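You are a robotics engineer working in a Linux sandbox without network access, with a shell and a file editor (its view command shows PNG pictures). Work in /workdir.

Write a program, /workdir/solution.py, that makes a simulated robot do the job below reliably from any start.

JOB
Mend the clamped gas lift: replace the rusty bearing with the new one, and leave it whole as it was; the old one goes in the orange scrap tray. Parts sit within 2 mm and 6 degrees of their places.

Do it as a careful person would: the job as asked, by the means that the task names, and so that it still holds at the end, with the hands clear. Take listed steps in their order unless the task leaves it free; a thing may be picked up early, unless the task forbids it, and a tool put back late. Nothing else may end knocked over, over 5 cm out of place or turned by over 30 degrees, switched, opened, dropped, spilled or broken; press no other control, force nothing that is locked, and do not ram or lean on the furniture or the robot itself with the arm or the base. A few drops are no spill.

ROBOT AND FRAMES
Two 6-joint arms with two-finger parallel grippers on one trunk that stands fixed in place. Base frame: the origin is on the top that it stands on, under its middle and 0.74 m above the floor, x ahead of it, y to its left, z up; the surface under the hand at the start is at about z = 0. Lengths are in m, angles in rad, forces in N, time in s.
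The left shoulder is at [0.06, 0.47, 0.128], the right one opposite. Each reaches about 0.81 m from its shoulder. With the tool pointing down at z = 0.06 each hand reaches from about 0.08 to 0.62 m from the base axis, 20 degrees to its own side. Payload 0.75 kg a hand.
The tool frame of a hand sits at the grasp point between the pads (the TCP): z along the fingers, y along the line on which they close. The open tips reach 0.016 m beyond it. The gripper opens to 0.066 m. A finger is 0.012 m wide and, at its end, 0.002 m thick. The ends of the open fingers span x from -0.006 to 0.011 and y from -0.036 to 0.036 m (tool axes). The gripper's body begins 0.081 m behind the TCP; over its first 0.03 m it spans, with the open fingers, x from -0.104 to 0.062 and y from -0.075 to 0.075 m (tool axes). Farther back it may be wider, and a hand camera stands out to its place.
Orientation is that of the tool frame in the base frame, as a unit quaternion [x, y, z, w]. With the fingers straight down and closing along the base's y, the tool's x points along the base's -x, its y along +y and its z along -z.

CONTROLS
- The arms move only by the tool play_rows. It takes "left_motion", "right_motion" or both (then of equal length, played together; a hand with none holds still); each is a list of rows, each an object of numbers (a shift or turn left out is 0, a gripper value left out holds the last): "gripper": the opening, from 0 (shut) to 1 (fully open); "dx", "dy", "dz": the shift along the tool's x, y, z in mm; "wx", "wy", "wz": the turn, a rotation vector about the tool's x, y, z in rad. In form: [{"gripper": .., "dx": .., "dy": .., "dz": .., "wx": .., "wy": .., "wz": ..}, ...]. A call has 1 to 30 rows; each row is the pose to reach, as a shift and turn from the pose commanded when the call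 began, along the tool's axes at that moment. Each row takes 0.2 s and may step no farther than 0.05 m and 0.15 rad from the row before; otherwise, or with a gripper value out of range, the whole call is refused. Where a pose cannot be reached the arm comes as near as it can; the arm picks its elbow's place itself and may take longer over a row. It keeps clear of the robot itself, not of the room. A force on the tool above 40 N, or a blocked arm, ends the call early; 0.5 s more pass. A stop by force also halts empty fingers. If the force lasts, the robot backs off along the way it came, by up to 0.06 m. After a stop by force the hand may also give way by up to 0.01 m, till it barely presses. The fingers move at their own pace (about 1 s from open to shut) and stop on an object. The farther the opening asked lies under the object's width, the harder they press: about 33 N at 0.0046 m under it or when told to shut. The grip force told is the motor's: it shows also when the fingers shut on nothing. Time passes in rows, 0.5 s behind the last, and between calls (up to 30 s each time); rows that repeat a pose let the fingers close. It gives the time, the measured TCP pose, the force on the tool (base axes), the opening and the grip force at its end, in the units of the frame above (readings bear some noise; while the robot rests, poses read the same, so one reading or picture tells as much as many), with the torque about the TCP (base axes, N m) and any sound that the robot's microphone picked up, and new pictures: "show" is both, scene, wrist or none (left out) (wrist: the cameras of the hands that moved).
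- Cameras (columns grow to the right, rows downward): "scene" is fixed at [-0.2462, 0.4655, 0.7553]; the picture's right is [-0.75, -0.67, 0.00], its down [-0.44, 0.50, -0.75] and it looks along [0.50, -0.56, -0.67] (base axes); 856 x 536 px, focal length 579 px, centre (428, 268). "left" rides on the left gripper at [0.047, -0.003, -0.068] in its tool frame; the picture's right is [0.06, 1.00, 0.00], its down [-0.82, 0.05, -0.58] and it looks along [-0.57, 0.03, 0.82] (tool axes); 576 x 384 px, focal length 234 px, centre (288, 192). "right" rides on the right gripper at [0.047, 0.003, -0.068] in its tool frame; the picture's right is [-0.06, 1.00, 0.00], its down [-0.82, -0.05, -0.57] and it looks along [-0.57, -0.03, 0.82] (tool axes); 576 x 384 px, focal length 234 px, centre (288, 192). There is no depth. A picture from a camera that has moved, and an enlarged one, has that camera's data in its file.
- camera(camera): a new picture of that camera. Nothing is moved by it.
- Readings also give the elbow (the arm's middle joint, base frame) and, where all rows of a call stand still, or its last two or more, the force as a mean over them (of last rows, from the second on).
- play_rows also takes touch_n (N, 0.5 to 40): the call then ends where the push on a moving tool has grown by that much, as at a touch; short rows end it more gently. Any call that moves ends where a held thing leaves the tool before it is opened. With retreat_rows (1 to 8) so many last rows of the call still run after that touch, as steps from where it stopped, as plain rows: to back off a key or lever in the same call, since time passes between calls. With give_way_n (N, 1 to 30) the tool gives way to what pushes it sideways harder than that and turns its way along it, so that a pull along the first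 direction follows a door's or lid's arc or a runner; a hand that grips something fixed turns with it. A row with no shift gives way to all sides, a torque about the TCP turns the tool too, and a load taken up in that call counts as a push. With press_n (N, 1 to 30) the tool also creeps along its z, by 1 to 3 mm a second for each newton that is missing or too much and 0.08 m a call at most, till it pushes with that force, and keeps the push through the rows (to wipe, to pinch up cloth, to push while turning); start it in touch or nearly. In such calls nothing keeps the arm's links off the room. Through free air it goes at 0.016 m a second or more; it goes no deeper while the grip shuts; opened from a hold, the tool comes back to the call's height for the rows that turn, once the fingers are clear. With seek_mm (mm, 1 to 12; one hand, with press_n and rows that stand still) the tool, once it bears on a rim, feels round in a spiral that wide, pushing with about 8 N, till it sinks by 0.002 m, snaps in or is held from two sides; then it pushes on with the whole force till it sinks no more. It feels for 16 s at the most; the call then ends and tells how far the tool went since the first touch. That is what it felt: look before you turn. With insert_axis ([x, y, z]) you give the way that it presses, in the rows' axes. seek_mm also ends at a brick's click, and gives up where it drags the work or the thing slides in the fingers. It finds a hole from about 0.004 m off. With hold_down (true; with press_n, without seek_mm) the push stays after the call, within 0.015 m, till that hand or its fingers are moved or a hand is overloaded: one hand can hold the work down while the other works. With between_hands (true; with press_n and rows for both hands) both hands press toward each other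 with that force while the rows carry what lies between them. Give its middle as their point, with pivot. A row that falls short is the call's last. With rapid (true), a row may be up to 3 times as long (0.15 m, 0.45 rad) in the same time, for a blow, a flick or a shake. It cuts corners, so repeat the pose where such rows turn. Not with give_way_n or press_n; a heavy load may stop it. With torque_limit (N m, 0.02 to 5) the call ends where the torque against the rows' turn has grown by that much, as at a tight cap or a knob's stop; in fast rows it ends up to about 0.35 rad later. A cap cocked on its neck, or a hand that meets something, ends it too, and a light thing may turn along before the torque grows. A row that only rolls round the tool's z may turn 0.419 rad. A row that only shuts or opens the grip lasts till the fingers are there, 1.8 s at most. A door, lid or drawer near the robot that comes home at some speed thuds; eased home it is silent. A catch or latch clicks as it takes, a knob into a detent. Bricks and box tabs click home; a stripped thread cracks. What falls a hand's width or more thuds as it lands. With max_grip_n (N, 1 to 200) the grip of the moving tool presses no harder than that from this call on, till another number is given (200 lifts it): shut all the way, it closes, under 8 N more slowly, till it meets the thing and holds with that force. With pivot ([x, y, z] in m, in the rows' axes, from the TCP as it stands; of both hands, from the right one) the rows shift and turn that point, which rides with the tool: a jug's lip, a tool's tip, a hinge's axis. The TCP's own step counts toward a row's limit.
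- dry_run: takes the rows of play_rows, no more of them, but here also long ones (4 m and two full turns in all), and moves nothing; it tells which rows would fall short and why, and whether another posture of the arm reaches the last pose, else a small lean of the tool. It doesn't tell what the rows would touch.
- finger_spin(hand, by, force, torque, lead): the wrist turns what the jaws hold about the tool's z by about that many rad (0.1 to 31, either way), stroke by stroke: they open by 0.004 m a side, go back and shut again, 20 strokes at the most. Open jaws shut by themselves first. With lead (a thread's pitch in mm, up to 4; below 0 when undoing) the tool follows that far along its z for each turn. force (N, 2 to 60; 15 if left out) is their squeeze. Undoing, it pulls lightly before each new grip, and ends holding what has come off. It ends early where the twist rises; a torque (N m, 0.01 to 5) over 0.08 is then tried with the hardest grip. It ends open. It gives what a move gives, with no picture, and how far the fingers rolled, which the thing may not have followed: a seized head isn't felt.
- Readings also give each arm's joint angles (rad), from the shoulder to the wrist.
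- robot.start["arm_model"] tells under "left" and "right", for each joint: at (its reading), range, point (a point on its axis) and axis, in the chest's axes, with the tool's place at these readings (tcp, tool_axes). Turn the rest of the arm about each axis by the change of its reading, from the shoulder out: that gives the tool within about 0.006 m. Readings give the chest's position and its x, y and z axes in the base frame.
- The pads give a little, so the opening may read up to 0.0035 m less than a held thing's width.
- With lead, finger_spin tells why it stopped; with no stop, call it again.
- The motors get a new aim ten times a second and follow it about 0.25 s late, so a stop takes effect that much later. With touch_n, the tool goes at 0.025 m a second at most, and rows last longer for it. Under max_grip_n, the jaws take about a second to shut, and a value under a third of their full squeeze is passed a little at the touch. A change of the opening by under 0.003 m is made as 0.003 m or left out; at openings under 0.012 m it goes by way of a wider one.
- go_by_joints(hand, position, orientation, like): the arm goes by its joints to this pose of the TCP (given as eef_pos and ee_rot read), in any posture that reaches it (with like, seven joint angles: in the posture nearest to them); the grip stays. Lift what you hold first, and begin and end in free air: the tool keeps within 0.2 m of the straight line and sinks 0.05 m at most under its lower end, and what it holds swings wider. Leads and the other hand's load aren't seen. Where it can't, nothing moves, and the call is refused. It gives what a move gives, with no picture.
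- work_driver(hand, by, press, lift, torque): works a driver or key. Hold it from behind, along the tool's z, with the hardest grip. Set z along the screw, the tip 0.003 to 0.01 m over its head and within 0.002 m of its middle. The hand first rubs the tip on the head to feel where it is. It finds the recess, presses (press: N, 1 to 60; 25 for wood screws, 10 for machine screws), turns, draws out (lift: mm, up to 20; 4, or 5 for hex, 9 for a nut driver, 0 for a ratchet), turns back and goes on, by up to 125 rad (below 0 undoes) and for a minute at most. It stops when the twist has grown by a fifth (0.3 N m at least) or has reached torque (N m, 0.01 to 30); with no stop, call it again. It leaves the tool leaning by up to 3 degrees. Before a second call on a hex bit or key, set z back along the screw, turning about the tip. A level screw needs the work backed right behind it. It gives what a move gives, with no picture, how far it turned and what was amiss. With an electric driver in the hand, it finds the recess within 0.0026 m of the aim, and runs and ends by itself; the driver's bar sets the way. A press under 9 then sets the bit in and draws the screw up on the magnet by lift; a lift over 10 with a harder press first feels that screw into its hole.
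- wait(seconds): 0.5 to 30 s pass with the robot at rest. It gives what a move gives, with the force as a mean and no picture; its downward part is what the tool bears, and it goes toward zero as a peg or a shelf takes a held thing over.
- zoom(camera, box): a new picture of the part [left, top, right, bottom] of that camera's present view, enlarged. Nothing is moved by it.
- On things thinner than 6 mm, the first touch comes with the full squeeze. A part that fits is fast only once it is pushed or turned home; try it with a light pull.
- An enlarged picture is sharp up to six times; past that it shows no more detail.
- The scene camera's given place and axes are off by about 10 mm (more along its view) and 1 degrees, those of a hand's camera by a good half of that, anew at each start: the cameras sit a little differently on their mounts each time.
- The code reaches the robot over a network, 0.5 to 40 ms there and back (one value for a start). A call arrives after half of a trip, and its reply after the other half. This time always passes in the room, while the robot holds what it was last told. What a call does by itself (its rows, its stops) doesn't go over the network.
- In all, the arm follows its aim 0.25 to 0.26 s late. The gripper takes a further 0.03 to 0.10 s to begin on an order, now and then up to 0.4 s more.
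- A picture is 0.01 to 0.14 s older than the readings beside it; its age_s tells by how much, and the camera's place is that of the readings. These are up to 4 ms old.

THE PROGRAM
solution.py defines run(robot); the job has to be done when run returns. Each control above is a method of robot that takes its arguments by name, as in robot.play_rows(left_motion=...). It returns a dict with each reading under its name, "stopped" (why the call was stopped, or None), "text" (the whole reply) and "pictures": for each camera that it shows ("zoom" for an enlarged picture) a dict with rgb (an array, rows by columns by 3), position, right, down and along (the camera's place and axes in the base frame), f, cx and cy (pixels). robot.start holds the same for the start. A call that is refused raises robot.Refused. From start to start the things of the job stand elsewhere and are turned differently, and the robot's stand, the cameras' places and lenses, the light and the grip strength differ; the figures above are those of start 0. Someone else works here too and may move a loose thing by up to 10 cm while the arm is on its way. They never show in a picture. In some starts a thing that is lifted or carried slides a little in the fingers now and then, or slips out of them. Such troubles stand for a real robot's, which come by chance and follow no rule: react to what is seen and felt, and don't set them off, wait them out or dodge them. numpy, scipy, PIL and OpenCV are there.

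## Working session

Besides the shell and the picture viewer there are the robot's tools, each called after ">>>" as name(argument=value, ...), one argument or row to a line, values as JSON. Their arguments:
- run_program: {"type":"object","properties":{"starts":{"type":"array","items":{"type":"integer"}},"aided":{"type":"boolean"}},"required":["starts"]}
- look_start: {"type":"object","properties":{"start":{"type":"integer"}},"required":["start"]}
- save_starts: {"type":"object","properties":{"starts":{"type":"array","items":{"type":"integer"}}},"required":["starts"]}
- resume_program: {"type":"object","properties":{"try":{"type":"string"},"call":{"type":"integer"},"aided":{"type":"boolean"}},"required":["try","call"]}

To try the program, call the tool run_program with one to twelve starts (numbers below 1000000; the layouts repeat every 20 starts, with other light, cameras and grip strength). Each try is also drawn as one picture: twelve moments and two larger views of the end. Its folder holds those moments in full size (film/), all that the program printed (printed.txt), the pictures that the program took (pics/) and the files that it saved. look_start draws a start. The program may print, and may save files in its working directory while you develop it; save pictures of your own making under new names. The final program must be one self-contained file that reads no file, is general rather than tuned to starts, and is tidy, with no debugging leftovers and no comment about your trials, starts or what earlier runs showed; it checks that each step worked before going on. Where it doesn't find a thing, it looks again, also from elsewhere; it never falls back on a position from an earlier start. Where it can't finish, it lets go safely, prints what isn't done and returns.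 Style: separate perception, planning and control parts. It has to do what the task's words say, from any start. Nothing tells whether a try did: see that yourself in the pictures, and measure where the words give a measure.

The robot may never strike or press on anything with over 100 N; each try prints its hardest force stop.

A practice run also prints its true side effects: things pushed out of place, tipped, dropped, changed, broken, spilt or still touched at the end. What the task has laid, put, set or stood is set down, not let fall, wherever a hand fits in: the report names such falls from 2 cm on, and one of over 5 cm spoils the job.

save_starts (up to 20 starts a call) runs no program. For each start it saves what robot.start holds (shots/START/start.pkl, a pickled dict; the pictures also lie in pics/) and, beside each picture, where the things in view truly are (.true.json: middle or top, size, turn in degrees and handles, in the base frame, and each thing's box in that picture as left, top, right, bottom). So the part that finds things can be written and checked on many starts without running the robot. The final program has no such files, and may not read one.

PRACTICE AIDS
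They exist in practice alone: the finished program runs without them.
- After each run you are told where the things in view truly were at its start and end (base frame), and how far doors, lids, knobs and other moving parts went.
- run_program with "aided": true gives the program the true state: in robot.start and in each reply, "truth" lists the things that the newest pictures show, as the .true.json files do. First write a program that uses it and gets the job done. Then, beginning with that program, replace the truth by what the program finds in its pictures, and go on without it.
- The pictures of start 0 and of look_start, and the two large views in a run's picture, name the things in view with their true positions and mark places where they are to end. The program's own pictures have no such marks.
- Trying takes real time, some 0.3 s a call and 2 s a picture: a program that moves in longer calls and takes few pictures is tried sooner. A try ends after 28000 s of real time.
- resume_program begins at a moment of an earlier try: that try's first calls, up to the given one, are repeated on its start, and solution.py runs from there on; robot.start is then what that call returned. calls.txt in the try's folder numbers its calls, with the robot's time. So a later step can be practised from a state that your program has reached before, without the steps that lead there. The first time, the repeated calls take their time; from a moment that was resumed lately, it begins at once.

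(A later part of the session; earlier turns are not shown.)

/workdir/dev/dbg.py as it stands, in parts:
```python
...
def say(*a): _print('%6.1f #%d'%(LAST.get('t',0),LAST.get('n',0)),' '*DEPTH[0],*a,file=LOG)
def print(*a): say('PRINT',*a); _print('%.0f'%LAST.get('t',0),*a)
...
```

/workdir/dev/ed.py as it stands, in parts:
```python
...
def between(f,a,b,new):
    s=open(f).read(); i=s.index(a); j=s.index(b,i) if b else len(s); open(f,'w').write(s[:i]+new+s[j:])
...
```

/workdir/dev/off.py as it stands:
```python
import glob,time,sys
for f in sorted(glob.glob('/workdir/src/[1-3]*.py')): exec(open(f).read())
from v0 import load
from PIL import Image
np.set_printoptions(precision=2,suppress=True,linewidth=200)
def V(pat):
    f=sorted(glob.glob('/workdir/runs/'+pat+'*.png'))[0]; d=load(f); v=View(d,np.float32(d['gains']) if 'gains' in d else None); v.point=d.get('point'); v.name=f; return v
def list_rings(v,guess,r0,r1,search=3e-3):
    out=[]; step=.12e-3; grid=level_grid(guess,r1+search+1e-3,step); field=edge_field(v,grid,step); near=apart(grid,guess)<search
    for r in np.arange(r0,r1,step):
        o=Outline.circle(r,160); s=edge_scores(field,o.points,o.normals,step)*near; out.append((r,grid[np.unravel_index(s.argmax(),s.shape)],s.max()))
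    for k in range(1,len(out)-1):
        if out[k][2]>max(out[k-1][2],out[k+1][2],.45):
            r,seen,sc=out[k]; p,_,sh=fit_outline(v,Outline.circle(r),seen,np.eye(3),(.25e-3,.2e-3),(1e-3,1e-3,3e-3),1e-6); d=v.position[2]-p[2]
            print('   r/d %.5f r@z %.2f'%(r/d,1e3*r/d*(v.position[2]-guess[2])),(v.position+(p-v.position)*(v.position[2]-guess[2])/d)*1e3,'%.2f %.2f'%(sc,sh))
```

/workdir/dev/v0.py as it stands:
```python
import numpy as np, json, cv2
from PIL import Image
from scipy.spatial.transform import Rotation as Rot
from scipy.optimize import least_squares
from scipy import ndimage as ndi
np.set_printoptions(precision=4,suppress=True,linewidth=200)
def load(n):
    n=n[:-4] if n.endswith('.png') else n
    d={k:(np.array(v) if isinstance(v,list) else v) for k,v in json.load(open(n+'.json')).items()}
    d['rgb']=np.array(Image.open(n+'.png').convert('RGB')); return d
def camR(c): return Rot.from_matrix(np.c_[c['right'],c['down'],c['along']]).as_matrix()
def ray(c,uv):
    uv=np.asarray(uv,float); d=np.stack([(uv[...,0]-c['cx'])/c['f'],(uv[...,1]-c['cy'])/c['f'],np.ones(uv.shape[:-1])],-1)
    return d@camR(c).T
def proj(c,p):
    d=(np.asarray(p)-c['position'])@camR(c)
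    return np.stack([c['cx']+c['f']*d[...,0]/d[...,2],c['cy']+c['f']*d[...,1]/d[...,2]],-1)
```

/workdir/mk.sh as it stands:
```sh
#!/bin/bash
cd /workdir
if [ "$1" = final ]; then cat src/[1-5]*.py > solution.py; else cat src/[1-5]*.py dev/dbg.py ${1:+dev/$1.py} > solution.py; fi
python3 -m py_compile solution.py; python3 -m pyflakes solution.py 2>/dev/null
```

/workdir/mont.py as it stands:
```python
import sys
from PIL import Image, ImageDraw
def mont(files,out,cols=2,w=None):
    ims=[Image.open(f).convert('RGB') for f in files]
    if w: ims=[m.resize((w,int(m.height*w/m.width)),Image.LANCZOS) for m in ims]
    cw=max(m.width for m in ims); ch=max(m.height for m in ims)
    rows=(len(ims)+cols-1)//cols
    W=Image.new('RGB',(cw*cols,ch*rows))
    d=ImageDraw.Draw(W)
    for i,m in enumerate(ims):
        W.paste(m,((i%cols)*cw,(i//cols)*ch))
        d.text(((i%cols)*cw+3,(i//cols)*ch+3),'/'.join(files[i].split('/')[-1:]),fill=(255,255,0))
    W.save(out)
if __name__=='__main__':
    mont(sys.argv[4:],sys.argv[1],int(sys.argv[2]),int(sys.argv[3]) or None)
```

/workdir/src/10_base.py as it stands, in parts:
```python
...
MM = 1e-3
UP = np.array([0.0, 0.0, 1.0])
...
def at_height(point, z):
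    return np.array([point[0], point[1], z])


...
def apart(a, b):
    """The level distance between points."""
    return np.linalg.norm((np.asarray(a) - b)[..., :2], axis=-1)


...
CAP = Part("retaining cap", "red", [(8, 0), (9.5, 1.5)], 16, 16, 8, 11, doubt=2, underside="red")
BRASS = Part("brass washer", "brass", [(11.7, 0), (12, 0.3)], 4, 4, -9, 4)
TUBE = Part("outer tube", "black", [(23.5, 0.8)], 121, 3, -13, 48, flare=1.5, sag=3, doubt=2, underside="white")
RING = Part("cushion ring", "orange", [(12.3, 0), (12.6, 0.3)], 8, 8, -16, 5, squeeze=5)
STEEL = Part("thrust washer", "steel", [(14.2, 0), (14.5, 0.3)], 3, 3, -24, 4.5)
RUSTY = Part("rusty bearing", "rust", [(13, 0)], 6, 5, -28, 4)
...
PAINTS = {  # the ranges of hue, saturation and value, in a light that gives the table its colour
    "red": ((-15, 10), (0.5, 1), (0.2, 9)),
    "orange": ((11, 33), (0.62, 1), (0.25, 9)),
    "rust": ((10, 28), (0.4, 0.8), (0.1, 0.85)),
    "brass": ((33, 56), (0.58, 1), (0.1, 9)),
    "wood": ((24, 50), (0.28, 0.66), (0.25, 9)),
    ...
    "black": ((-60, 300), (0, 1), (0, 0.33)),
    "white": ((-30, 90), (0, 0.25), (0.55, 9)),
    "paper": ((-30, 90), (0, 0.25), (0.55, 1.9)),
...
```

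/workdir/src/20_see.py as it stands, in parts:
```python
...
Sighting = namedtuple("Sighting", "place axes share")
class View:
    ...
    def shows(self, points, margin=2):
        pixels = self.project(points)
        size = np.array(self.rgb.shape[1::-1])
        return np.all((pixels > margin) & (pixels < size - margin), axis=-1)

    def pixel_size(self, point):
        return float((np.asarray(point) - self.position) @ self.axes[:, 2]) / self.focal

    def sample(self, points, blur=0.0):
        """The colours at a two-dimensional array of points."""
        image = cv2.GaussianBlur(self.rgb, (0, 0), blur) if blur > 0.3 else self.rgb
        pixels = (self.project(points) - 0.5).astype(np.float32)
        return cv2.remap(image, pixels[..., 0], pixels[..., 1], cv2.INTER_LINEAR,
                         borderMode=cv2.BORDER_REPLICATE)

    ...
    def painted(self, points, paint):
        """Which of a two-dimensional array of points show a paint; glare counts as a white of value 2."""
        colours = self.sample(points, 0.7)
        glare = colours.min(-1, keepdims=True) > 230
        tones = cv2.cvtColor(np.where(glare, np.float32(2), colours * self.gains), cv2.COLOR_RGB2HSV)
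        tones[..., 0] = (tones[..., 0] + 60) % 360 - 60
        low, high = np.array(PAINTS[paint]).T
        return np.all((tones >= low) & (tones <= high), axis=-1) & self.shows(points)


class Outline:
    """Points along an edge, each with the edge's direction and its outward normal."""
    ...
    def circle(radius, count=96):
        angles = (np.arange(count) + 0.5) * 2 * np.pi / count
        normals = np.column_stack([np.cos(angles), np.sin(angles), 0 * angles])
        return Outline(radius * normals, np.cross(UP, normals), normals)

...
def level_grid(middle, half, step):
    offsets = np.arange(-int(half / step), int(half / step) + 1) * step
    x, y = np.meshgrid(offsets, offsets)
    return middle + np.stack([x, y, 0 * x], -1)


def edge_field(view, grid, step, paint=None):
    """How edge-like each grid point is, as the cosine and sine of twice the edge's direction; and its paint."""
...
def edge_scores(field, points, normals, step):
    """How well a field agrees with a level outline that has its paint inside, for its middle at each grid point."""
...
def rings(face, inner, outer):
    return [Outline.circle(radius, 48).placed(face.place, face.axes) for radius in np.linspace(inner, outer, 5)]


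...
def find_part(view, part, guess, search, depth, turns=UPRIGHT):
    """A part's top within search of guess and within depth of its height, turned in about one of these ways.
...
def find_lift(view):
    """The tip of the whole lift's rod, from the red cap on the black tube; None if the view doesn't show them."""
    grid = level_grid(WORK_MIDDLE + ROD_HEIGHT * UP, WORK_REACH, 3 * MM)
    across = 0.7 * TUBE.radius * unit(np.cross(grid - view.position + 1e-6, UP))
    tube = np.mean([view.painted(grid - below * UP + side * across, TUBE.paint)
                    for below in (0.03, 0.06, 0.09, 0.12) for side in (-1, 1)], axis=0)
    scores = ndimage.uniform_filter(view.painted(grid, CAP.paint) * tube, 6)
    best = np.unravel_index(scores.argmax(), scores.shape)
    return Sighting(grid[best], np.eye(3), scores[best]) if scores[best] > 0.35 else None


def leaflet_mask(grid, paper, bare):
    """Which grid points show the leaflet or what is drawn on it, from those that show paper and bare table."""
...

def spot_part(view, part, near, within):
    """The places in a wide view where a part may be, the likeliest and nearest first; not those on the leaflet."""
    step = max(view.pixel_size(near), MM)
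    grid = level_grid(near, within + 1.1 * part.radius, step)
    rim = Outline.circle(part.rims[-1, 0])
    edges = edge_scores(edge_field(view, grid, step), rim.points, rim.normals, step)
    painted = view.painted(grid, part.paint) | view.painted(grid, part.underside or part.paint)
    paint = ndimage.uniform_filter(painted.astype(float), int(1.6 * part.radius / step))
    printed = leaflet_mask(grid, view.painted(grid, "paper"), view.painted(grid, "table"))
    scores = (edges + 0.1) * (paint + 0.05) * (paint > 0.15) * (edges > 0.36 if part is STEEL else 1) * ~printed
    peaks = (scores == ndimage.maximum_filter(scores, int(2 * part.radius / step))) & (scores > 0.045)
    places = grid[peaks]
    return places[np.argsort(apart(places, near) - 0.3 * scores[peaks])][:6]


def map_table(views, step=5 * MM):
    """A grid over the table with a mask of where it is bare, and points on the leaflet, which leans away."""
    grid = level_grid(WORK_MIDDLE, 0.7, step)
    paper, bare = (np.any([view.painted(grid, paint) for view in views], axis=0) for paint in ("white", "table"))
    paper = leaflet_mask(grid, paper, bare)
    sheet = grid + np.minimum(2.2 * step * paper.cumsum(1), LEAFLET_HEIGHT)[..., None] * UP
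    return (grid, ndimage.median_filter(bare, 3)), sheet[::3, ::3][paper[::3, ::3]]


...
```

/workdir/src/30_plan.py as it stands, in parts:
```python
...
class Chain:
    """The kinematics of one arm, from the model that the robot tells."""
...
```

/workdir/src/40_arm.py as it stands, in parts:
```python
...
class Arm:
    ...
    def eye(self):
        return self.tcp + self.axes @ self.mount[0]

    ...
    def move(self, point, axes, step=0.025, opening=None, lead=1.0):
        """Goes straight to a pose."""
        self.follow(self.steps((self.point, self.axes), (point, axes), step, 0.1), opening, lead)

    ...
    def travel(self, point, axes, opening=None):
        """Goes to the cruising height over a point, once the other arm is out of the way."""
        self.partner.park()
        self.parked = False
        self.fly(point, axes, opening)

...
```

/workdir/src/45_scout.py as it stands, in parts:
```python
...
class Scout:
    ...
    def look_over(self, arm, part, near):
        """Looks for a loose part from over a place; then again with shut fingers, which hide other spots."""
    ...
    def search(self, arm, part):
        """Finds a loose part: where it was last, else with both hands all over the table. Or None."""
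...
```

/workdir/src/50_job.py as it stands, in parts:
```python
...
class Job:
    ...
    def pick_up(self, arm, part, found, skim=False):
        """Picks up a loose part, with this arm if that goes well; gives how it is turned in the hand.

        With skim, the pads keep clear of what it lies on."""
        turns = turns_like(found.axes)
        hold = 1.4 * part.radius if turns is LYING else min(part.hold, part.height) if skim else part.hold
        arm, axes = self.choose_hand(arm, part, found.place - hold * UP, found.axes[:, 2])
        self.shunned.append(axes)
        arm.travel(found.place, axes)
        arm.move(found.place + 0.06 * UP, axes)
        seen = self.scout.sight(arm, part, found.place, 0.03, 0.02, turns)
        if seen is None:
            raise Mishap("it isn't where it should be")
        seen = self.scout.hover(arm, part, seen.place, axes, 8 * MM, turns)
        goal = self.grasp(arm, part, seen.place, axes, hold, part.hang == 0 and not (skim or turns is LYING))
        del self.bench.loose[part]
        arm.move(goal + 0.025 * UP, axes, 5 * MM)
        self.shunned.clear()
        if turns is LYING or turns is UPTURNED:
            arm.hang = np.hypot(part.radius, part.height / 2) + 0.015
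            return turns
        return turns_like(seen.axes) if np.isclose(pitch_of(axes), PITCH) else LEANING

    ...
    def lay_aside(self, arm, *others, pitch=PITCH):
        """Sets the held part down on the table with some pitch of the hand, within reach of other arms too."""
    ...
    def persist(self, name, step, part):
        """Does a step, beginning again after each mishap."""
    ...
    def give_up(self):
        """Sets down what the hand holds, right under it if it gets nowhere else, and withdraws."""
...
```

```bash
cd /workdir; grep "T brass\|T leaflet\|!!\|find_part.*-> <" runs/035_start78/log.txt | awk '$1>125' | sed 's/  */ /g' | cut -c1-170 | head -20; for s in 62 64 75; do echo == $s; n=$(grep -n "PRINT Trying to put on the outer" runs/035_start$s/log.txt | head -1 | cut -d: -f1); sed -n "$((n-22)),$((n))p" runs/035_start$s/log.txt | grep "T outer\|find_part\|best_st\|HOVER\|pic " | sed 's/  */ /g' | cut -c1-160; grep "T outer" runs/035_start$s/log.txt | awk -v t=$(sed -n ${n}p runs/035_start$s/log.txt | awk '{print $1}') '$1>200 && $1<t+30' | sed 's/  */ /g' | tail -3; done
```

```text
 135.5 #100 T brass washer [0.3, -0.004, 0.22] tilt 1
 135.5 #101 find_part brass washer [299.5 -2.2 217. ] 0.009 0.005 -> <[299.3 -4.4 217.8] tilt 0.0 sh 0.91>
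 141.0 #103 !! play_rows {'stopped': 'stopped in row 22 (right hand): the held thing left the tool; the commanded pose is now the measured one', 'heard': 'thud'}
 141.0 #103 T brass washer [0.526, -0.232, 0.012] tilt 90
 141.7 #104 T brass washer [0.525, -0.233, 0.011] tilt 90
 178.4 #128 find_part brass washer [ 516.2 -228.4 0.9] 0.005 0.025 -> <[ 514.8 -232.7 9.8] tilt 49.8 sh 0.73>
 178.4 #129 find_part brass washer [ 518.6 -242.7 20.9] 0.006 0.015 -> <[ 512.1 -240.1 19.8] tilt 90.0 sh 0.64>
 272.7 #186 find_part retaining cap [ 445.1 -475.1 12.9] 0.005 0.025 -> <[ 444.7 -474.5 13.6] tilt 0.0 sh 1.00>
 278.3 #190 find_part retaining cap [ 444.7 -474.5 13.6] 0.030 0.020 -> <[ 443.7 -471.8 14.3] tilt 0.0 sh 1.00>
 279.9 #192 find_part retaining cap [ 443.7 -471.8 14.3] 0.008 0.008 -> <[ 443.7 -470.9 14.6] tilt 0.0 sh 1.00>
 316.1 #216 find_part retaining cap [ 395.1 -469.5 14.6] 0.010 0.010 -> <[ 396. -470.8 14.7] tilt 0.0 sh 1.00>
 394.8 #261 find_part brass washer [ 524.8 -238.1 1.6] 0.005 0.025 -> <[ 517.9 -234.5 12.2] tilt 0.0 sh 0.96>
 447.2 #297 find_part retaining cap [ 397.3 -474.9 12.9] 0.005 0.025 -> <[ 396.8 -474.4 13.6] tilt 0.0 sh 1.00>
 452.9 #301 find_part retaining cap [ 396.8 -474.4 13.6] 0.030 0.020 -> <[ 395.8 -471.9 14.2] tilt 0.0 sh 1.00>
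 454.5 #303 find_part retaining cap [ 395.8 -471.9 14.2] 0.008 0.008 -> <[ 395.7 -470.1 14.9] tilt 0.0 sh 1.00>
 490.8 #327 find_part retaining cap [ 453.1 -469.8 14.9] 0.010 0.010 -> <[ 453.5 -470.9 14.7] tilt 0.0 sh 1.00>
== 62
 618.4 #465 pic 148 at [ 21. -173.3 250.6]
 618.4 #465 find_part outer tube [ -68.1 -155.1 47.7] 0.077 0.015 -> None
 618.4 #466 pic 149 at [ 21. -173.4 250.6]
 618.4 #466 find_part outer tube [ 4.3 -38.6 118.7] 0.005 0.025 -> None
 618.4 #467 pic 150 at [ 21. -173.4 250.6]
 618.4 #467 find_part outer tube [ 4.3 -38.6 118.7] 0.005 0.025 -> None
 618.4 #468 pic 151 at [ 21. -173.4 250.6]
 618.4 #468 find_part outer tube [-1.1 5.2 47.7] 0.077 0.015 -> <[-20.6 15.8 17. ] tilt 90.0 sh 0.68>
 618.4 #469 pic 152 at [ 20.9 -173.5 250.5]
 618.4 #469 find_part outer tube [ -59.7 -267.6 118.7] 0.005 0.025 -> None
 618.4 #470 pic 153 at [ 20.9 -173.5 250.5]
 618.4 #470 find_part outer tube [ -59.7 -267.6 118.7] 0.005 0.025 -> None
 618.4 #471 pic 154 at [ 20.9 -173.5 250.5]
 618.4 #471 find_part outer tube [ -85.2 -295.6 47.7] 0.077 0.015 -> None
 618.4 #472 best_stance right [ 13. -164.9 69.8] 0.065 [ 0. -0. 1000.] -> 0.052 az119/30
 618.4 #473 best_stance left [ 13. -164.9 69.8] 0.065 [ 0. -0. 1000.] -> 3.531 az-129/40
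 634.8 #476 pic 155 at [ 12.9 -164.4 181. ]
 634.8 #476 find_part outer tube [ 13. -164.9 117.8] 0.030 0.020 -> None
 214.1 #149 T outer tube [0.01, -0.165, 0.061] tilt 0
 566.9 #391 MOUNT outer tube
 634.8 #476 MOUNT outer tube
== 64
 557.7 #398 pic 115 at [ 22.5 -176.6 250.8]
 557.7 #398 find_part outer tube [ 14.5 -59.4 119.5] 0.005 0.025 -> None
 557.7 #399 pic 116 at [ 22.5 -176.6 250.8]
 557.7 #399 find_part outer tube [ 8.4 -19.7 48.5] 0.077 0.015 -> None
 572.1 #401 pic 117 at [ 22.1 -173.7 251.1]
 572.1 #402 pic 118 at [ 22.1 -173.7 251.1]
 572.1 #402 find_part outer tube [ 20.4 -176.5 119.5] 0.005 0.025 -> <[ 20.3 -176.1 120.9] tilt 0.0 sh 1.00>
 572.1 #403 best_stance right [ 20.3 -176.1 72.9] 0.065 [ 0. -0. 1000.] -> 0.052 az118/30
 572.1 #403 best_stance left [ 20.3 -176.1 72.9] 0.065 [ 0. -0. 1000.] -> inf None
 576.8 #406 pic 119 at [ 20.4 -177.6 182.3]
 576.8 #406 find_part outer tube [ 20.3 -176.1 120.9] 0.030 0.020 -> <[ 20. -175.8 120.5] tilt 0.0 sh 1.00>
 576.8 #406 HOVER right outer tube [ 20. -175.8 120.5] az118/30 0.008
 578.4 #408 pic 120 at [ 20.9 -177.6 137.4]
 578.4 #408 find_part outer tube [ 20. -175.8 120.5] 0.008 0.008 -> None
 534.4 #359 MOUNT outer tube
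 578.4 #408 MOUNT outer tube
== 75
 539.1 #369 pic 77 at [ 306.9 -112.7 197.6]
 539.1 #369 find_part cushion ring [ 304.9 -112.6 183.8] 0.008 0.006 -> <[ 304.8 -112.3 185.9] tilt 0.0 sh 1.00>
 539.1 #369 MOUNT outer tube
 543.4 #371 pic 78 at [ 20.6 -161.3 252.5]
 543.4 #372 pic 79 at [ 20.7 -161.6 252.4]
 543.4 #372 find_part outer tube [ 18.2 -164.7 113.9] 0.005 0.025 -> <[ 17.6 -163.7 114.5] tilt 0.0 sh 1.00>
 543.4 #373 best_stance right [ 17.6 -163.7 66.5] 0.065 [ 0. -0. 1000.] -> 0.052 az118/30
 543.4 #374 best_stance left [ 17.6 -163.7 66.5] 0.065 [ 0. -0. 1000.] -> 2.250 az-129/40
 548.1 #377 pic 80 at [ 18. -164.4 177. ]
 548.1 #377 find_part outer tube [ 17.6 -163.7 114.5] 0.030 0.020 -> None
 548.1 #377 MOUNT outer tube
 571.2 #395 T outer tube [0.001, -0.147, 0.061] tilt 0
 573.3 #396 T outer tube [-0.001, -0.148, 0.087] tilt 1
```

```bash
cd /workdir; python3 mont.py m.png 3 500 runs/035_start62/155*.png runs/035_start64/120*.png runs/035_start75/080*.png runs/035_start64/119*.png $(ls runs/035_start62/*locate_outer*.png | head -2); grep "find_part outer" runs/035_start62/log.txt | awk '$1>560' | head -5 | sed 's/  */ /g'; awk '$1>175 && $1<182 || $1>392 && $1<402' runs/035_start78/log.txt | grep "pic\|LOOK_O\|find_part\|spot_" | sed 's/  */ /g' | cut -c1-150
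```

```text
 571.0 #394 find_part outer tube [ 13.9 -165.2 118.7] 0.005 0.025 -> None
 571.0 #395 find_part outer tube [ 13.9 -165.2 118.7] 0.005 0.025 -> None
 571.0 #396 find_part outer tube [ 11.5 -163.8 47.7] 0.077 0.015 -> None
 571.0 #397 find_part outer tube [ 7.9 -56.2 118.7] 0.005 0.025 -> None
 571.0 #398 find_part outer tube [ 7.9 -56.2 118.7] 0.005 0.025 -> None
 178.4 #127 pic 44 at [ 558.1 -470.2 249.6]
 178.4 #127 spot_part -> [[516.2, -228.4, 0.9]]
 178.4 #128 pic 45 at [ 558.1 -470.2 249.6]
 178.4 #128 find_part brass washer [ 516.2 -228.4 0.9] 0.005 0.025 -> <[ 514.8 -232.7 9.8] tilt 49.8 sh 0.73>
 178.4 #129 pic 46 at [ 558.3 -470.2 250. ]
 178.4 #129 find_part brass washer [ 518.6 -242.7 20.9] 0.006 0.015 -> <[ 512.1 -240.1 19.8] tilt 90.0 sh 0.64>
 178.4 #129 LOOK_OVER right brass washer [ 514.8 -232.7 9.8]
 394.8 #260 pic 99 at [ 261.7 -103.8 250.5]
 394.8 #260 spot_part -> [[524.8, -238.1, 1.6]]
 394.8 #261 pic 100 at [ 261.8 -103.9 250.5]
 394.8 #261 find_part brass washer [ 524.8 -238.1 1.6] 0.005 0.025 -> <[ 517.9 -234.5 12.2] tilt 0.0 sh 0.96>
 394.8 #261 LOOK_OVER left brass washer [ 517.9 -234.5 12.2]
 397.3 #263 pic 101 at [392.1 -40.4 247.9]
 397.3 #263 spot_part -> []
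 399.6 #265 pic 102 at [389.9 -40.2 253.9]
 399.6 #265 spot_part -> []
 399.6 #265 LOOK_OVER left brass washer [193.6 -11.8 0. ]
```

View /workdir/m.png

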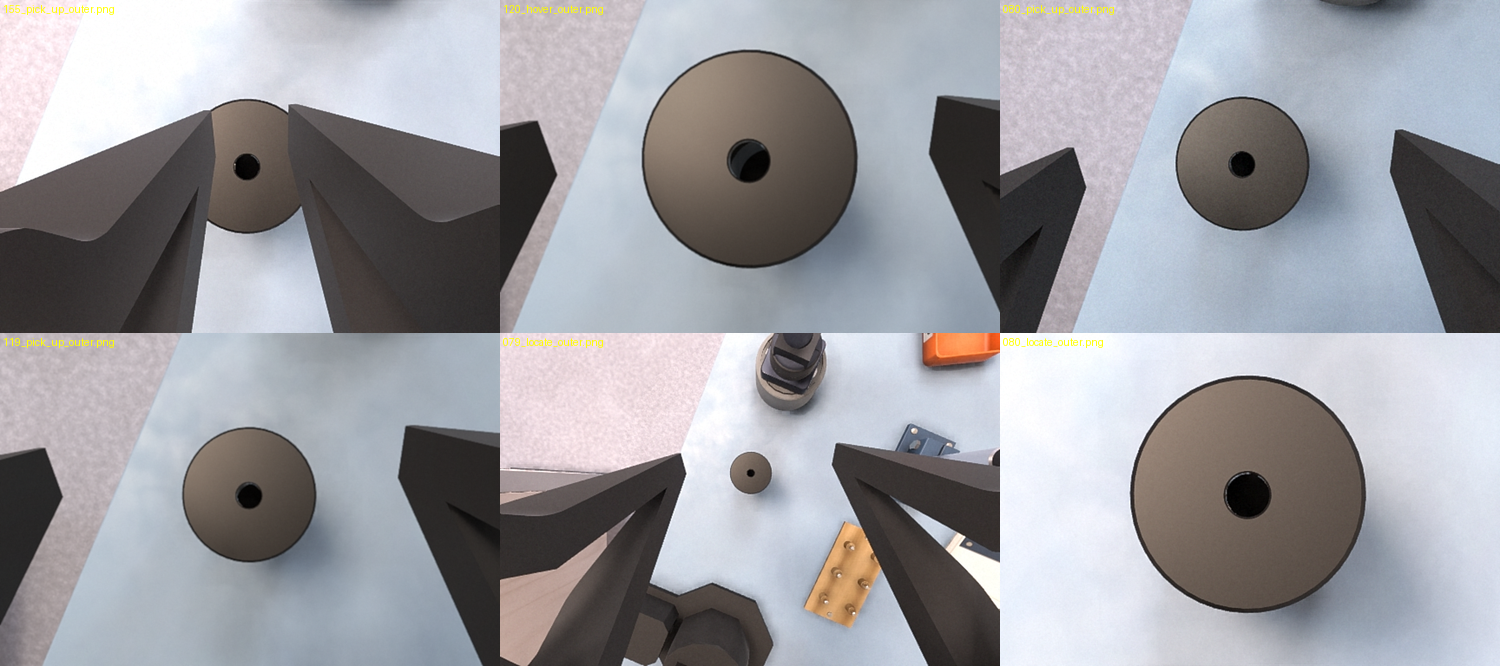

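```bash
cd /workdir; R=runs/035_start78; python3 mont.py m.png 3 500 $R/044*.png $R/045*.png $R/047*.png $R/099*.png $R/100*.png $R/101*.png; sed -n '/^ 178.4 #129 *LOOK_OVER/,+8p' $R/log.txt | sed 's/  */ /g' | cut -c1-130; cd dev; python3 - <<'E'
exec(open('/workdir/dev/off.py').read())
for pat,p in (('035_start62/080',(13.9,-165.2,118.7)),('035_start64/120',(20,-175.8,120.5)),('035_start75/080',(17.6,-163.7,114.5))):
    v=V(pat); s=Sighting(np.array(p)*MM,np.eye(3),1); c=v.sample(np.array([r.points for r in rings(s,.012,.02)]))*v.gains
    print(np.percentile(cv2.cvtColor(c,cv2.COLOR_RGB2HSV).reshape(-1,3),[2,50,98],axis=0).T.round(2).tolist())
E
```

```text
 178.4 #129 LOOK_OVER right brass washer [ 514.8 -232.7 9.8]
 184.2 #130 LOCATE right brass washer [ 514.8 -232.7 9.8] 0.250
 184.2 #131 pic 47 at [ 512.7 -232.1 249.3]
 184.2 #131 spot_part -> []
 186.5 #132 LOCATE right brass washer [ 514.8 -232.7 9.8] 0.250
 186.5 #133 pic 48 at [ 513.2 -232.9 249.7]
 186.5 #133 spot_part -> []
 186.5 #133 LOOK_OVER right brass washer [ 222. -217.6 0. ]
 190.8 #134 LOCATE right brass washer [ 222. -217.6 0. ] 0.250
[[17.09, 26.14, 33.25], [0.1, 0.12, 0.13], [0.3, 0.38, 0.49]]
[[18.68, 24.72, 29.61], [0.11, 0.14, 0.15], [0.25, 0.39, 0.61]]
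[[9.59, 25.18, 38.11], [0.08, 0.12, 0.15], [0.27, 0.38, 0.54]]
```

View /workdir/m.png

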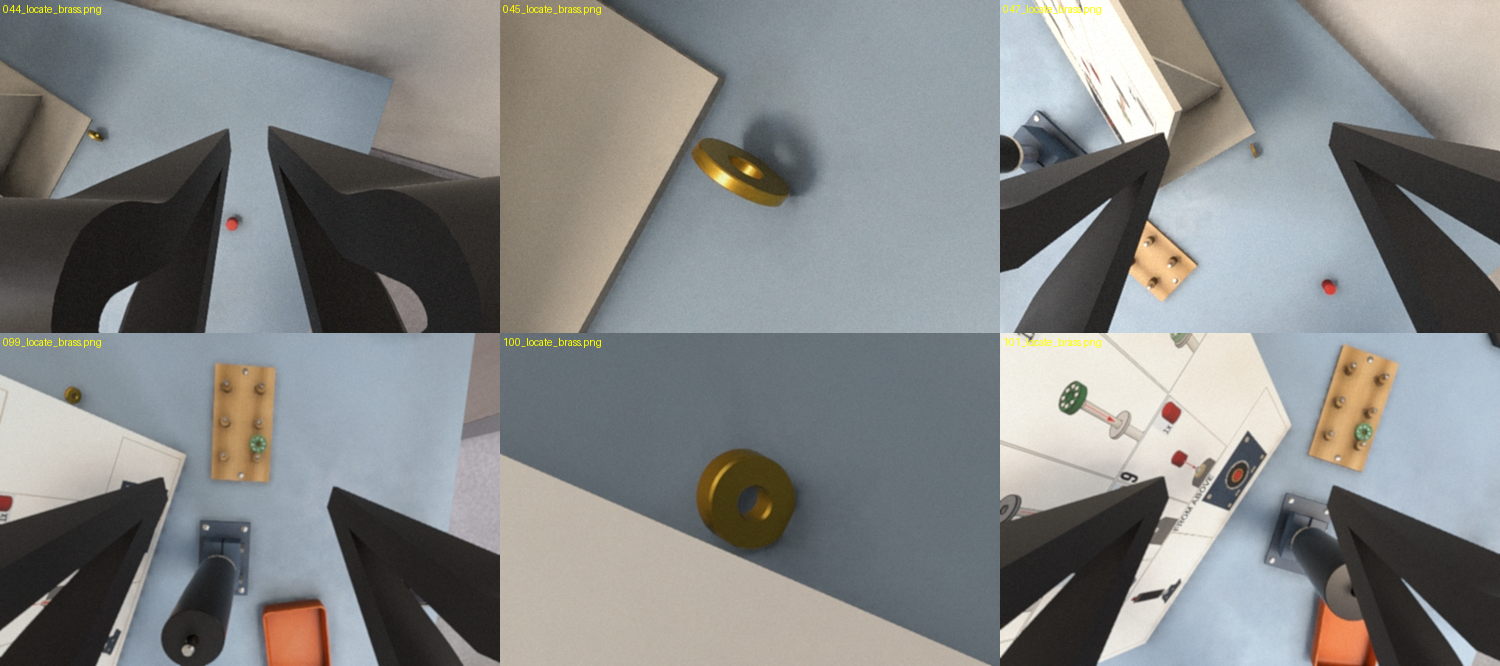

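```bash
cd /workdir; cat dev/falls.py | head -30; python3 dev/falls.py 020,021,022,023,024,025,026,027,028,035 | cut -c1-150 | tail -40; cat dev/e15.py | head -40
```

```text
import glob,re,sys,numpy as np
n=0
for f in sorted(sum([glob.glob('/workdir/runs/%s_start*/log.txt'%r) for r in sys.argv[1].split(',')],[])):
    L=open(f).read().split('\n'); run=f.split('/')[3]; n+=1; ctx=''; lift=None
    for i,l in enumerate(L):
        m=re.search(r'T outer tube \[(.*?)\]',l)
        if m and lift is None: lift=np.array(m[1].split(','),float)
        m=re.search(r'(TAKE_OFF|PICK_UP|LAY_ASIDE|THREAD|SET_DOWN|APPROACH_TRAY)',l)
        if m: ctx=m[1]
        if 'PRINT' in l and ('slipped' in l or 'squarely' in l) and not any('DROPPED' in k for k in L[i-4:i]):
            name=next((re.search('RECOVER (.*)',k)[1] for k in L[i:i+3] if 'RECOVER' in k),'?')
            end=None
            for k in L[i+1:i+90]:
                m=re.search(r'search +-> <\[(.*?)\] tilt ([\d.]+)',k)
                if m: end=np.array(m[1].split(),float); tilt=m[2]; break
                if 'TAKE_OFF' in k or 'LAY_ASIDE' in k: break
            print(run,l.split()[0],ctx,name,'sq' if 'squarely' in l else '', 'on rod/held' if end is None else ((end-[*lift[:2]*1e3,0]).round(),tilt))
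print(n)
020_start3 551.2 THREAD right cushion ring sq on rod/held
020_start9 580.4 THREAD right outer tube sq on rod/held
021_start10 385.0 THREAD right thrust washer sq on rod/held
021_start10 441.6 THREAD right thrust washer sq on rod/held
021_start11 153.0 TAKE_OFF right cushion ring  on rod/held
021_start2 165.7 TAKE_OFF right cushion ring  on rod/held
021_start6 272.6 TAKE_OFF left rusty bearing  on rod/held
021_start6 376.7 PICK_UP left rusty bearing  on rod/held
025_start1 791.8 THREAD outer tube sq on rod/held
025_start10 308.0 SET_DOWN thrust washer  (array([ 144., -476.,    2.]), '40.3')
025_start10 491.8 LAY_ASIDE thrust washer  (array([ 193., -503.,   16.]), '13.6')
025_start11 580.4 THREAD cushion ring sq on rod/held
025_start6 227.4 TAKE_OFF cushion ring  on rod/held
026_start23 465.8 PICK_UP new bearing  (array([ -32., -194.,   16.]), '3.4')
026_start23 2644.5 PICK_UP cushion ring  (array([ 113., -423.,   10.]), '3.8')
026_start23 2670.5 PICK_UP cushion ring  (array([ 114., -423.,   10.]), '2.6')
026_start23 2697.7 PICK_UP cushion ring  (array([ 113., -423.,   10.]), '4.1')
026_start32 625.6 THREAD thrust washer  (array([ 185., -402.,   26.]), '13.7')
026_start32 773.0 THREAD cushion ring  (array([-122.,  -57.,  125.]), '0.0')
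026_start33 224.8 TAKE_OFF cushion ring  on rod/held
026_start33 249.6 TAKE_OFF cushion ring sq on rod/held
026_start33 300.5 TAKE_OFF cushion ring sq on rod/held
026_start33 401.4 LAY_ASIDE thrust washer  (array([  46., -404.,    3.]), '5.1')
026_start33 591.1 THREAD new bearing  (array([ -73., -291.,    9.]), '17.1')
026_start33 674.3 LAY_ASIDE new bearing  (array([  70., -428.,    6.]), '0.7')
026_start36 229.7 LAY_ASIDE cushion ring  (array([  12., -442.,   25.]), '90.0')
026_start36 382.8 TAKE_OFF thrust washer  on rod/held
026_start37 287.6 SET_DOWN thrust washer  (array([ 171., -418.,   23.]), '17.8')
026_start37 703.3 PICK_UP cushion ring  (array([ 132., -522.,    4.]), '4.0')
026_start45 216.3 TAKE_OFF cushion ring  on rod/held
026_start47 220.3 TAKE_OFF cushion ring  on rod/held
026_start49 560.2 THREAD cushion ring  (array([-122.,  -56.,  123.]), '0.0')
027_start10 232.9 TAKE_OFF cushion ring  on rod/held
028_start0 306.2 TAKE_OFF cushion ring  on rod/held
028_start2 290.1 TAKE_OFF cushion ring  on rod/held
035_start60 333.1 TAKE_OFF rusty bearing  on rod/held
035_start63 235.7 TAKE_OFF cushion ring  on rod/held
035_start72 299.6 TAKE_OFF thrust washer  on rod/held
035_start78 141.7 LAY_ASIDE brass washer  on rod/held
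70


def _run(robot):
    job=Job(robot); job.persist('survey',job.survey,None); R,L=job.right,job.left
    def attempt(part,spoil):
        try:
            spoil(part); say('SPOILED'); t=LAST['t']
            job.persist('take off '+part.name[:4],job.remove,part); print('ok',part.name,round(LAST['t']-t))
        except Mishap as m: print('SETUP',part.name,m)
        except Failure as f: job.give_up(); print('FAIL',part.name,f)
    attempt(CAP,lambda p:(job.take_off(R,p),setattr(R,'hang',.027),job.lay_aside(R,pitch=TUBE_PITCH)))
    attempt(BRASS,lambda p:(job.take_off(L,p),job.lay_aside(L)))
    attempt(TUBE,lambda p:(job.take_off(R,p),job.lay_aside(R,pitch=BACK_PITCH)))
```

```bash
cd /workdir/dev; cat > t6.py <<'E'
exec(open('/workdir/dev/off.py').read())
part=BRASS; p=np.array([.519,-.233,.003]); tiles=[]
for n in (44,47,48,99):
    v=V(f'035_start78/{n:03d}'); near=at_height(v.point,.003); step=max(v.pixel_size(near),MM); g=level_grid(p,.05,step); rim=Outline.circle(part.rims[-1,0])
    e=edge_scores(edge_field(v,g,step),rim.points,rim.normals,step); pr=leaflet_mask(g,v.painted(g,'paper'),v.painted(g,'table'))
    pa=ndimage.uniform_filter(v.painted(g,part.paint).astype(float),int(1.6*part.radius/step)); s=(e+.1)*(pa+.05); k=np.unravel_index((s*(apart(g,p)<.02)).argmax(),s.shape)
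    g2=level_grid(p,.025,.2e-3); c=v.sample(g2,.7); t=cv2.cvtColor(c*v.gains,cv2.COLOR_RGB2HSV); m=(t[...,0]>25)&(t[...,0]<70)&(t[...,1]>.2)
    print(n,'e %.2f paint %.2f max %.2f s %.3f'%(e[k],pa[k],pa.max(),s[k]),pr[k],np.percentile(t[m],[10,50,90],axis=0).T.round(2).tolist()); tiles.append(c.astype('u1'))
Image.fromarray(np.hstack(tiles)).save('/workdir/m.png')
E
python3 t6.py
```

```text
44 e 0.49 paint 0.14 max 0.20 s 0.110 False [[38.57, 44.01, 48.18], [0.27, 0.48, 0.66], [0.23, 0.39, 0.64]]
47 e 0.52 paint 0.00 max 0.00 s 0.031 False [[34.41, 36.18, 37.23], [0.24, 0.38, 0.49], [0.4, 0.48, 0.55]]
48 e 0.47 paint 0.00 max 0.00 s 0.028 False [[33.95, 35.38, 37.24], [0.24, 0.38, 0.49], [0.34, 0.42, 0.48]]
99 e 0.90 paint 0.72 max 0.72 s 0.775 False [[38.75, 43.66, 45.23], [0.31, 0.62, 0.71], [0.28, 0.33, 0.48]]
```

View /workdir/m.png

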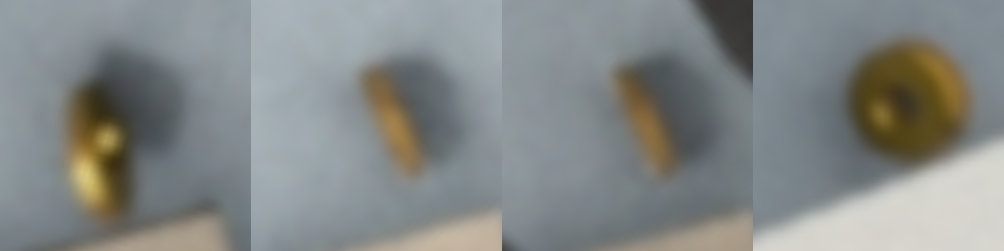

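```bash
cd /workdir; python3 - <<'E'
import sys; sys.path.insert(0,'/workdir/dev'); from ed import *
sub(B,'''    "white":''','''    "sheen": ((0, 50), (0.04, 0.3), (0, 0.65)),
    "white":''')
sub(B,'"outer tube", "black", [(23.5, 0.8)], 121, 3, -13, 48, flare=1.5, sag=3, doubt=2, underside="white")','"outer tube", "black or sheen", [(23.5, 0.8)], 121, 3, -13, 48, flare=1.5, sag=3, doubt=2,\n            underside="white")')
sub(S,'''        low, high = np.array(PAINTS[paint]).T
        return np.all((tones >= low) & (tones <= high), axis=-1) & self.shows(points)
''','''        ranges = [np.array(PAINTS[name]).T for name in paint.split(" or ")]
        return np.any([np.all((tones >= low) & (tones <= high), -1) for low, high in ranges], 0) & self.shows(points)
''')
sub(S,'side * across, TUBE.paint)','side * across, "black")')
between(S,'def spot_part','def map_table','''def spot_part(view, part, near, within):
    """The places in a wide view where a part may be, the likeliest and nearest first; not those on the leaflet.

    A thin part that stands on its edge shows as no more than a speck on the bare table."""
    step = max(view.pixel_size(near), MM)
    grid, size = level_grid(near, within + 1.1 * part.radius, step), int(1.6 * part.radius / step)
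    rim = Outline.circle(part.rims[-1, 0])
    edges = edge_scores(edge_field(view, grid, step), rim.points, rim.normals, step)
    painted = view.painted(grid, part.paint) | view.painted(grid, part.underside or part.paint)
    paint = ndimage.uniform_filter(painted.astype(float), size)
    paint *= (paint > 0.15) * (edges > 0.36 if part is STEEL else 1)
    bare = view.painted(grid, "table")
    inner, outer = (ndimage.uniform_filter(1.0 - bare, width) for width in (size, 2 * size))
    paint += 0.5 * np.clip(inner - 2 * outer, 0, 0.3) * (inner > 3 * outer)
    scores = (edges + 0.1) * (paint + 0.05) * (paint > 0.015) * ~leaflet_mask(grid, view.painted(grid, "paper"), bare)
    peaks = (scores == ndimage.maximum_filter(scores, int(2 * part.radius / step))) & (scores > 0.03)
    places = grid[peaks]
    return places[np.argsort(apart(places, near) - 0.3 * scores[peaks])][:8]


''')
sub(J,'''        arm.travel(found.place, axes)
''','''        arm.travel(found.place, axes, part.opening)
''')
E
cat > dev/e20.py <<'E'


def _run(robot):
    job=Job(robot); job.persist('survey',job.survey,None); R,L=job.right,job.left; b=job.bench
    stance=Chain.rod_stance
    def stand(part):
        if part in b.stack: job.persist('x',job.remove,part)
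        found=job.scout.search(R,part); old=Job.choose_hand
        Job.choose_hand=lambda s,arm,part,p,n:(R,R.chain.stance(p,np.radians(42)))
        try: job.pick_up(R,part,found)
        finally: Job.choose_hand=old
        R.hang=.025; job.lay_aside(R,pitch=np.radians(-48)); R.move(R.point+.05*UP,R.axes)
    for part in (CAP,BRASS,TUBE,RING,STEEL,RUSTY):
        try:
            if part in (CAP,TUBE): job.persist('take off '+part.name[:4],job.remove,part); continue
            stand(part); say('SPOILED'); t=LAST['t']
            job.persist('take off '+part.name[:4],job.remove,part); print('ok',part.name,round(LAST['t']-t))
        except Mishap as m: print('SETUP',part.name,m); job.give_up()
        except Failure as f: job.give_up(); print('FAIL',part.name,f)
    for k in range(2): job.scout.look_over(R,TUBE,b.loose[TUBE])
E
./mk.sh e20; cd dev; python3 - <<'E'
exec(open('/workdir/dev/off.py').read())
for n in (44,47,48,99):
    v=V(f'035_start78/{n:03d}'); r=spot_part(v,BRASS,at_height(v.point,.003),.25); print(n,(apart(r,np.array([.519,-.233,0]))*1e3).round())
for pat,p in (('035_start62/080',(13.9,-165.2,118.7)),('035_start64/120',(20,-175.8,120.5)),('035_start75/080',(17.6,-163.7,114.5))): print(find_part(V(pat),TUBE,np.array(p)*MM,.008,.02)[::2])
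E
```

```text
44 [0.]
47 [6.]
48 []
99 [7.]
(array([ 0.01, -0.16,  0.12]), 1.0)
(array([ 0.02, -0.18,  0.12]), 1.0)
(array([ 0.02, -0.16,  0.11]), 1.0)
```

>>> run_program(
  starts=[78,62,64],
  aided=true,
)

```text
start 78: the program ran to its end; ended at 975 s after 628 calls; force stops 0; side effects: none; picture: runs/036_start78/film.png
truly, at the start (base frame, m): new bearing middle [0.255, -0.181, 0.01], turned -82.0 degrees; outer tube middle [0.3, 0.0, 0.133], turned -90.0 degrees; brass washer middle [0.3, 0.0, 0.196], turned -90.0 degrees; retaining cap middle [0.3, 0.0, 0.207], turned -90.0 degrees; orange scrap tray top [0.176, 0.133, 0.004], turned -81.0 degrees
truly, at the end (base frame, m): 
338 ok brass washer 126
632 ok cushion ring 128
867 ok thrust washer 128
952 SETUP rusty bearing right hand out of reach, approached as far as the arm can
975 EXC   in follow
    self.play(poses[first:first + 30], opening)
    ~~~~~~~~~^^^^^^^^^^^^^^^^^^^^^^^^^^^^^^^^^^
  File "solution.py", line 934, in play
    raise Mishap(trouble)
<run_path>.Mishap: right hand out of reach, approached as far as the arm can

975 END cpu 63

start 62: the program ran to its end; ended at 1190 s after 765 calls; force stops 0; side effects: none; picture: runs/036_start62/film.png
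truly, at the start (base frame, m): new bearing middle [0.205, -0.21, 0.022], turned -90.0 degrees; outer tube middle [0.25, -0.05, 0.133], turned -90.0 degrees; brass washer middle [0.25, -0.05, 0.196], turned -90.0 degrees; retaining cap middle [0.25, -0.05, 0.207], turned -90.0 degrees; orange scrap tray top [0.203, 0.181, 0.004], turned -62.0 degrees; leaflet middle [0.477, -0.002, 0.133], turned -98.0 degrees
truly, at the end (base frame, m): rubber bumper middle [0.25, -0.05, 0.135], turned -90.0 degrees; thrust washer middle [0.25, -0.05, 0.171], turned -91.0 degrees; new bearing middle [0.205, -0.21, 0.022], turned -90.0 degrees; thrust washer middle [0.476, -0.525, 0.002], turned -12.0 degrees; cushion ring middle [0.409, -0.442, 0.004], turned -2.0 degrees; outer tube middle [0.011, -0.167, 0.061], turned -59.0 degrees; brass washer middle [0.416, -0.514, 0.002], turned -13.0 degrees; retaining cap middle [0.449, -0.473, 0.008], turned -160.0 degrees; rusty bearing middle [0.489, -0.433, 0.004], turned 39.0 degrees; orange scrap tray top [0.203, 0.181, 0.004], turned -62.0 degrees; orange scrap tray middle [0.203, 0.181, 0.014], turned -62.0 degrees
322 ok brass washer 120
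393 Trying to x: it has slipped out of the fingers
625 ok cushion ring 121
780 Trying to take off thru: something is in the way
815 Trying to take off thru: something is in the way
943 ok thrust washer 212
1180 ok rusty bearing 123
1190 END cpu 132

start 64: the program ran to its end; ended at 725 s after 480 calls; force stops 0; side effects: none; picture: runs/036_start64/film.png
truly, at the start (base frame, m): new bearing middle [0.255, -0.21, 0.022], turned -90.0 degrees; outer tube middle [0.3, -0.05, 0.133], turned -90.0 degrees; brass washer middle [0.3, -0.05, 0.196], turned -90.0 degrees; retaining cap middle [0.3, -0.05, 0.207], turned -90.0 degrees; orange scrap tray top [0.184, 0.046, 0.004], turned -64.0 degrees; leaflet middle [0.571, 0.02, 0.133], turned -80.0 degrees; orange scrap tray middle [0.184, 0.046, 0.014], turned -64.0 degrees
truly, at the end (base frame, m): 
331 ok brass washer 122
608 ok cushion ring 118
701 SETUP thrust washer right hand out of reach, approached as far as the arm can
707 Trying to x: it found no way there; nothing moved
711 Trying to x: right hand out of reach, approached as far as the arm can
713 Trying to x: right hand out of reach, approached as far as the arm can
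715 Trying to x: right hand out of reach, approached as far as the arm can
716 Trying to x: right hand out of reach, approached as far as the arm can
718 Trying to x: right hand out of reach, approached as far as the arm can
720 Trying to x: right hand out of reach, approached as far as the arm can
722 Trying to x: right hand out of reach, approached as far as the arm can
724 FAIL rusty bearing 8 attempts have failed
725 EXC   in follow
    self.play(poses[first:first + 30], opening)
    ~~~~~~~~~^^^^^^^^^^^^^^^^^^^^^^^^^^^^^^^^^^
  File "solution.py", line 934, in play
    raise Mishap(trouble)
<run_path>.Mishap: right hand out of reach, approached as far as the arm can

725 END cpu 44
```

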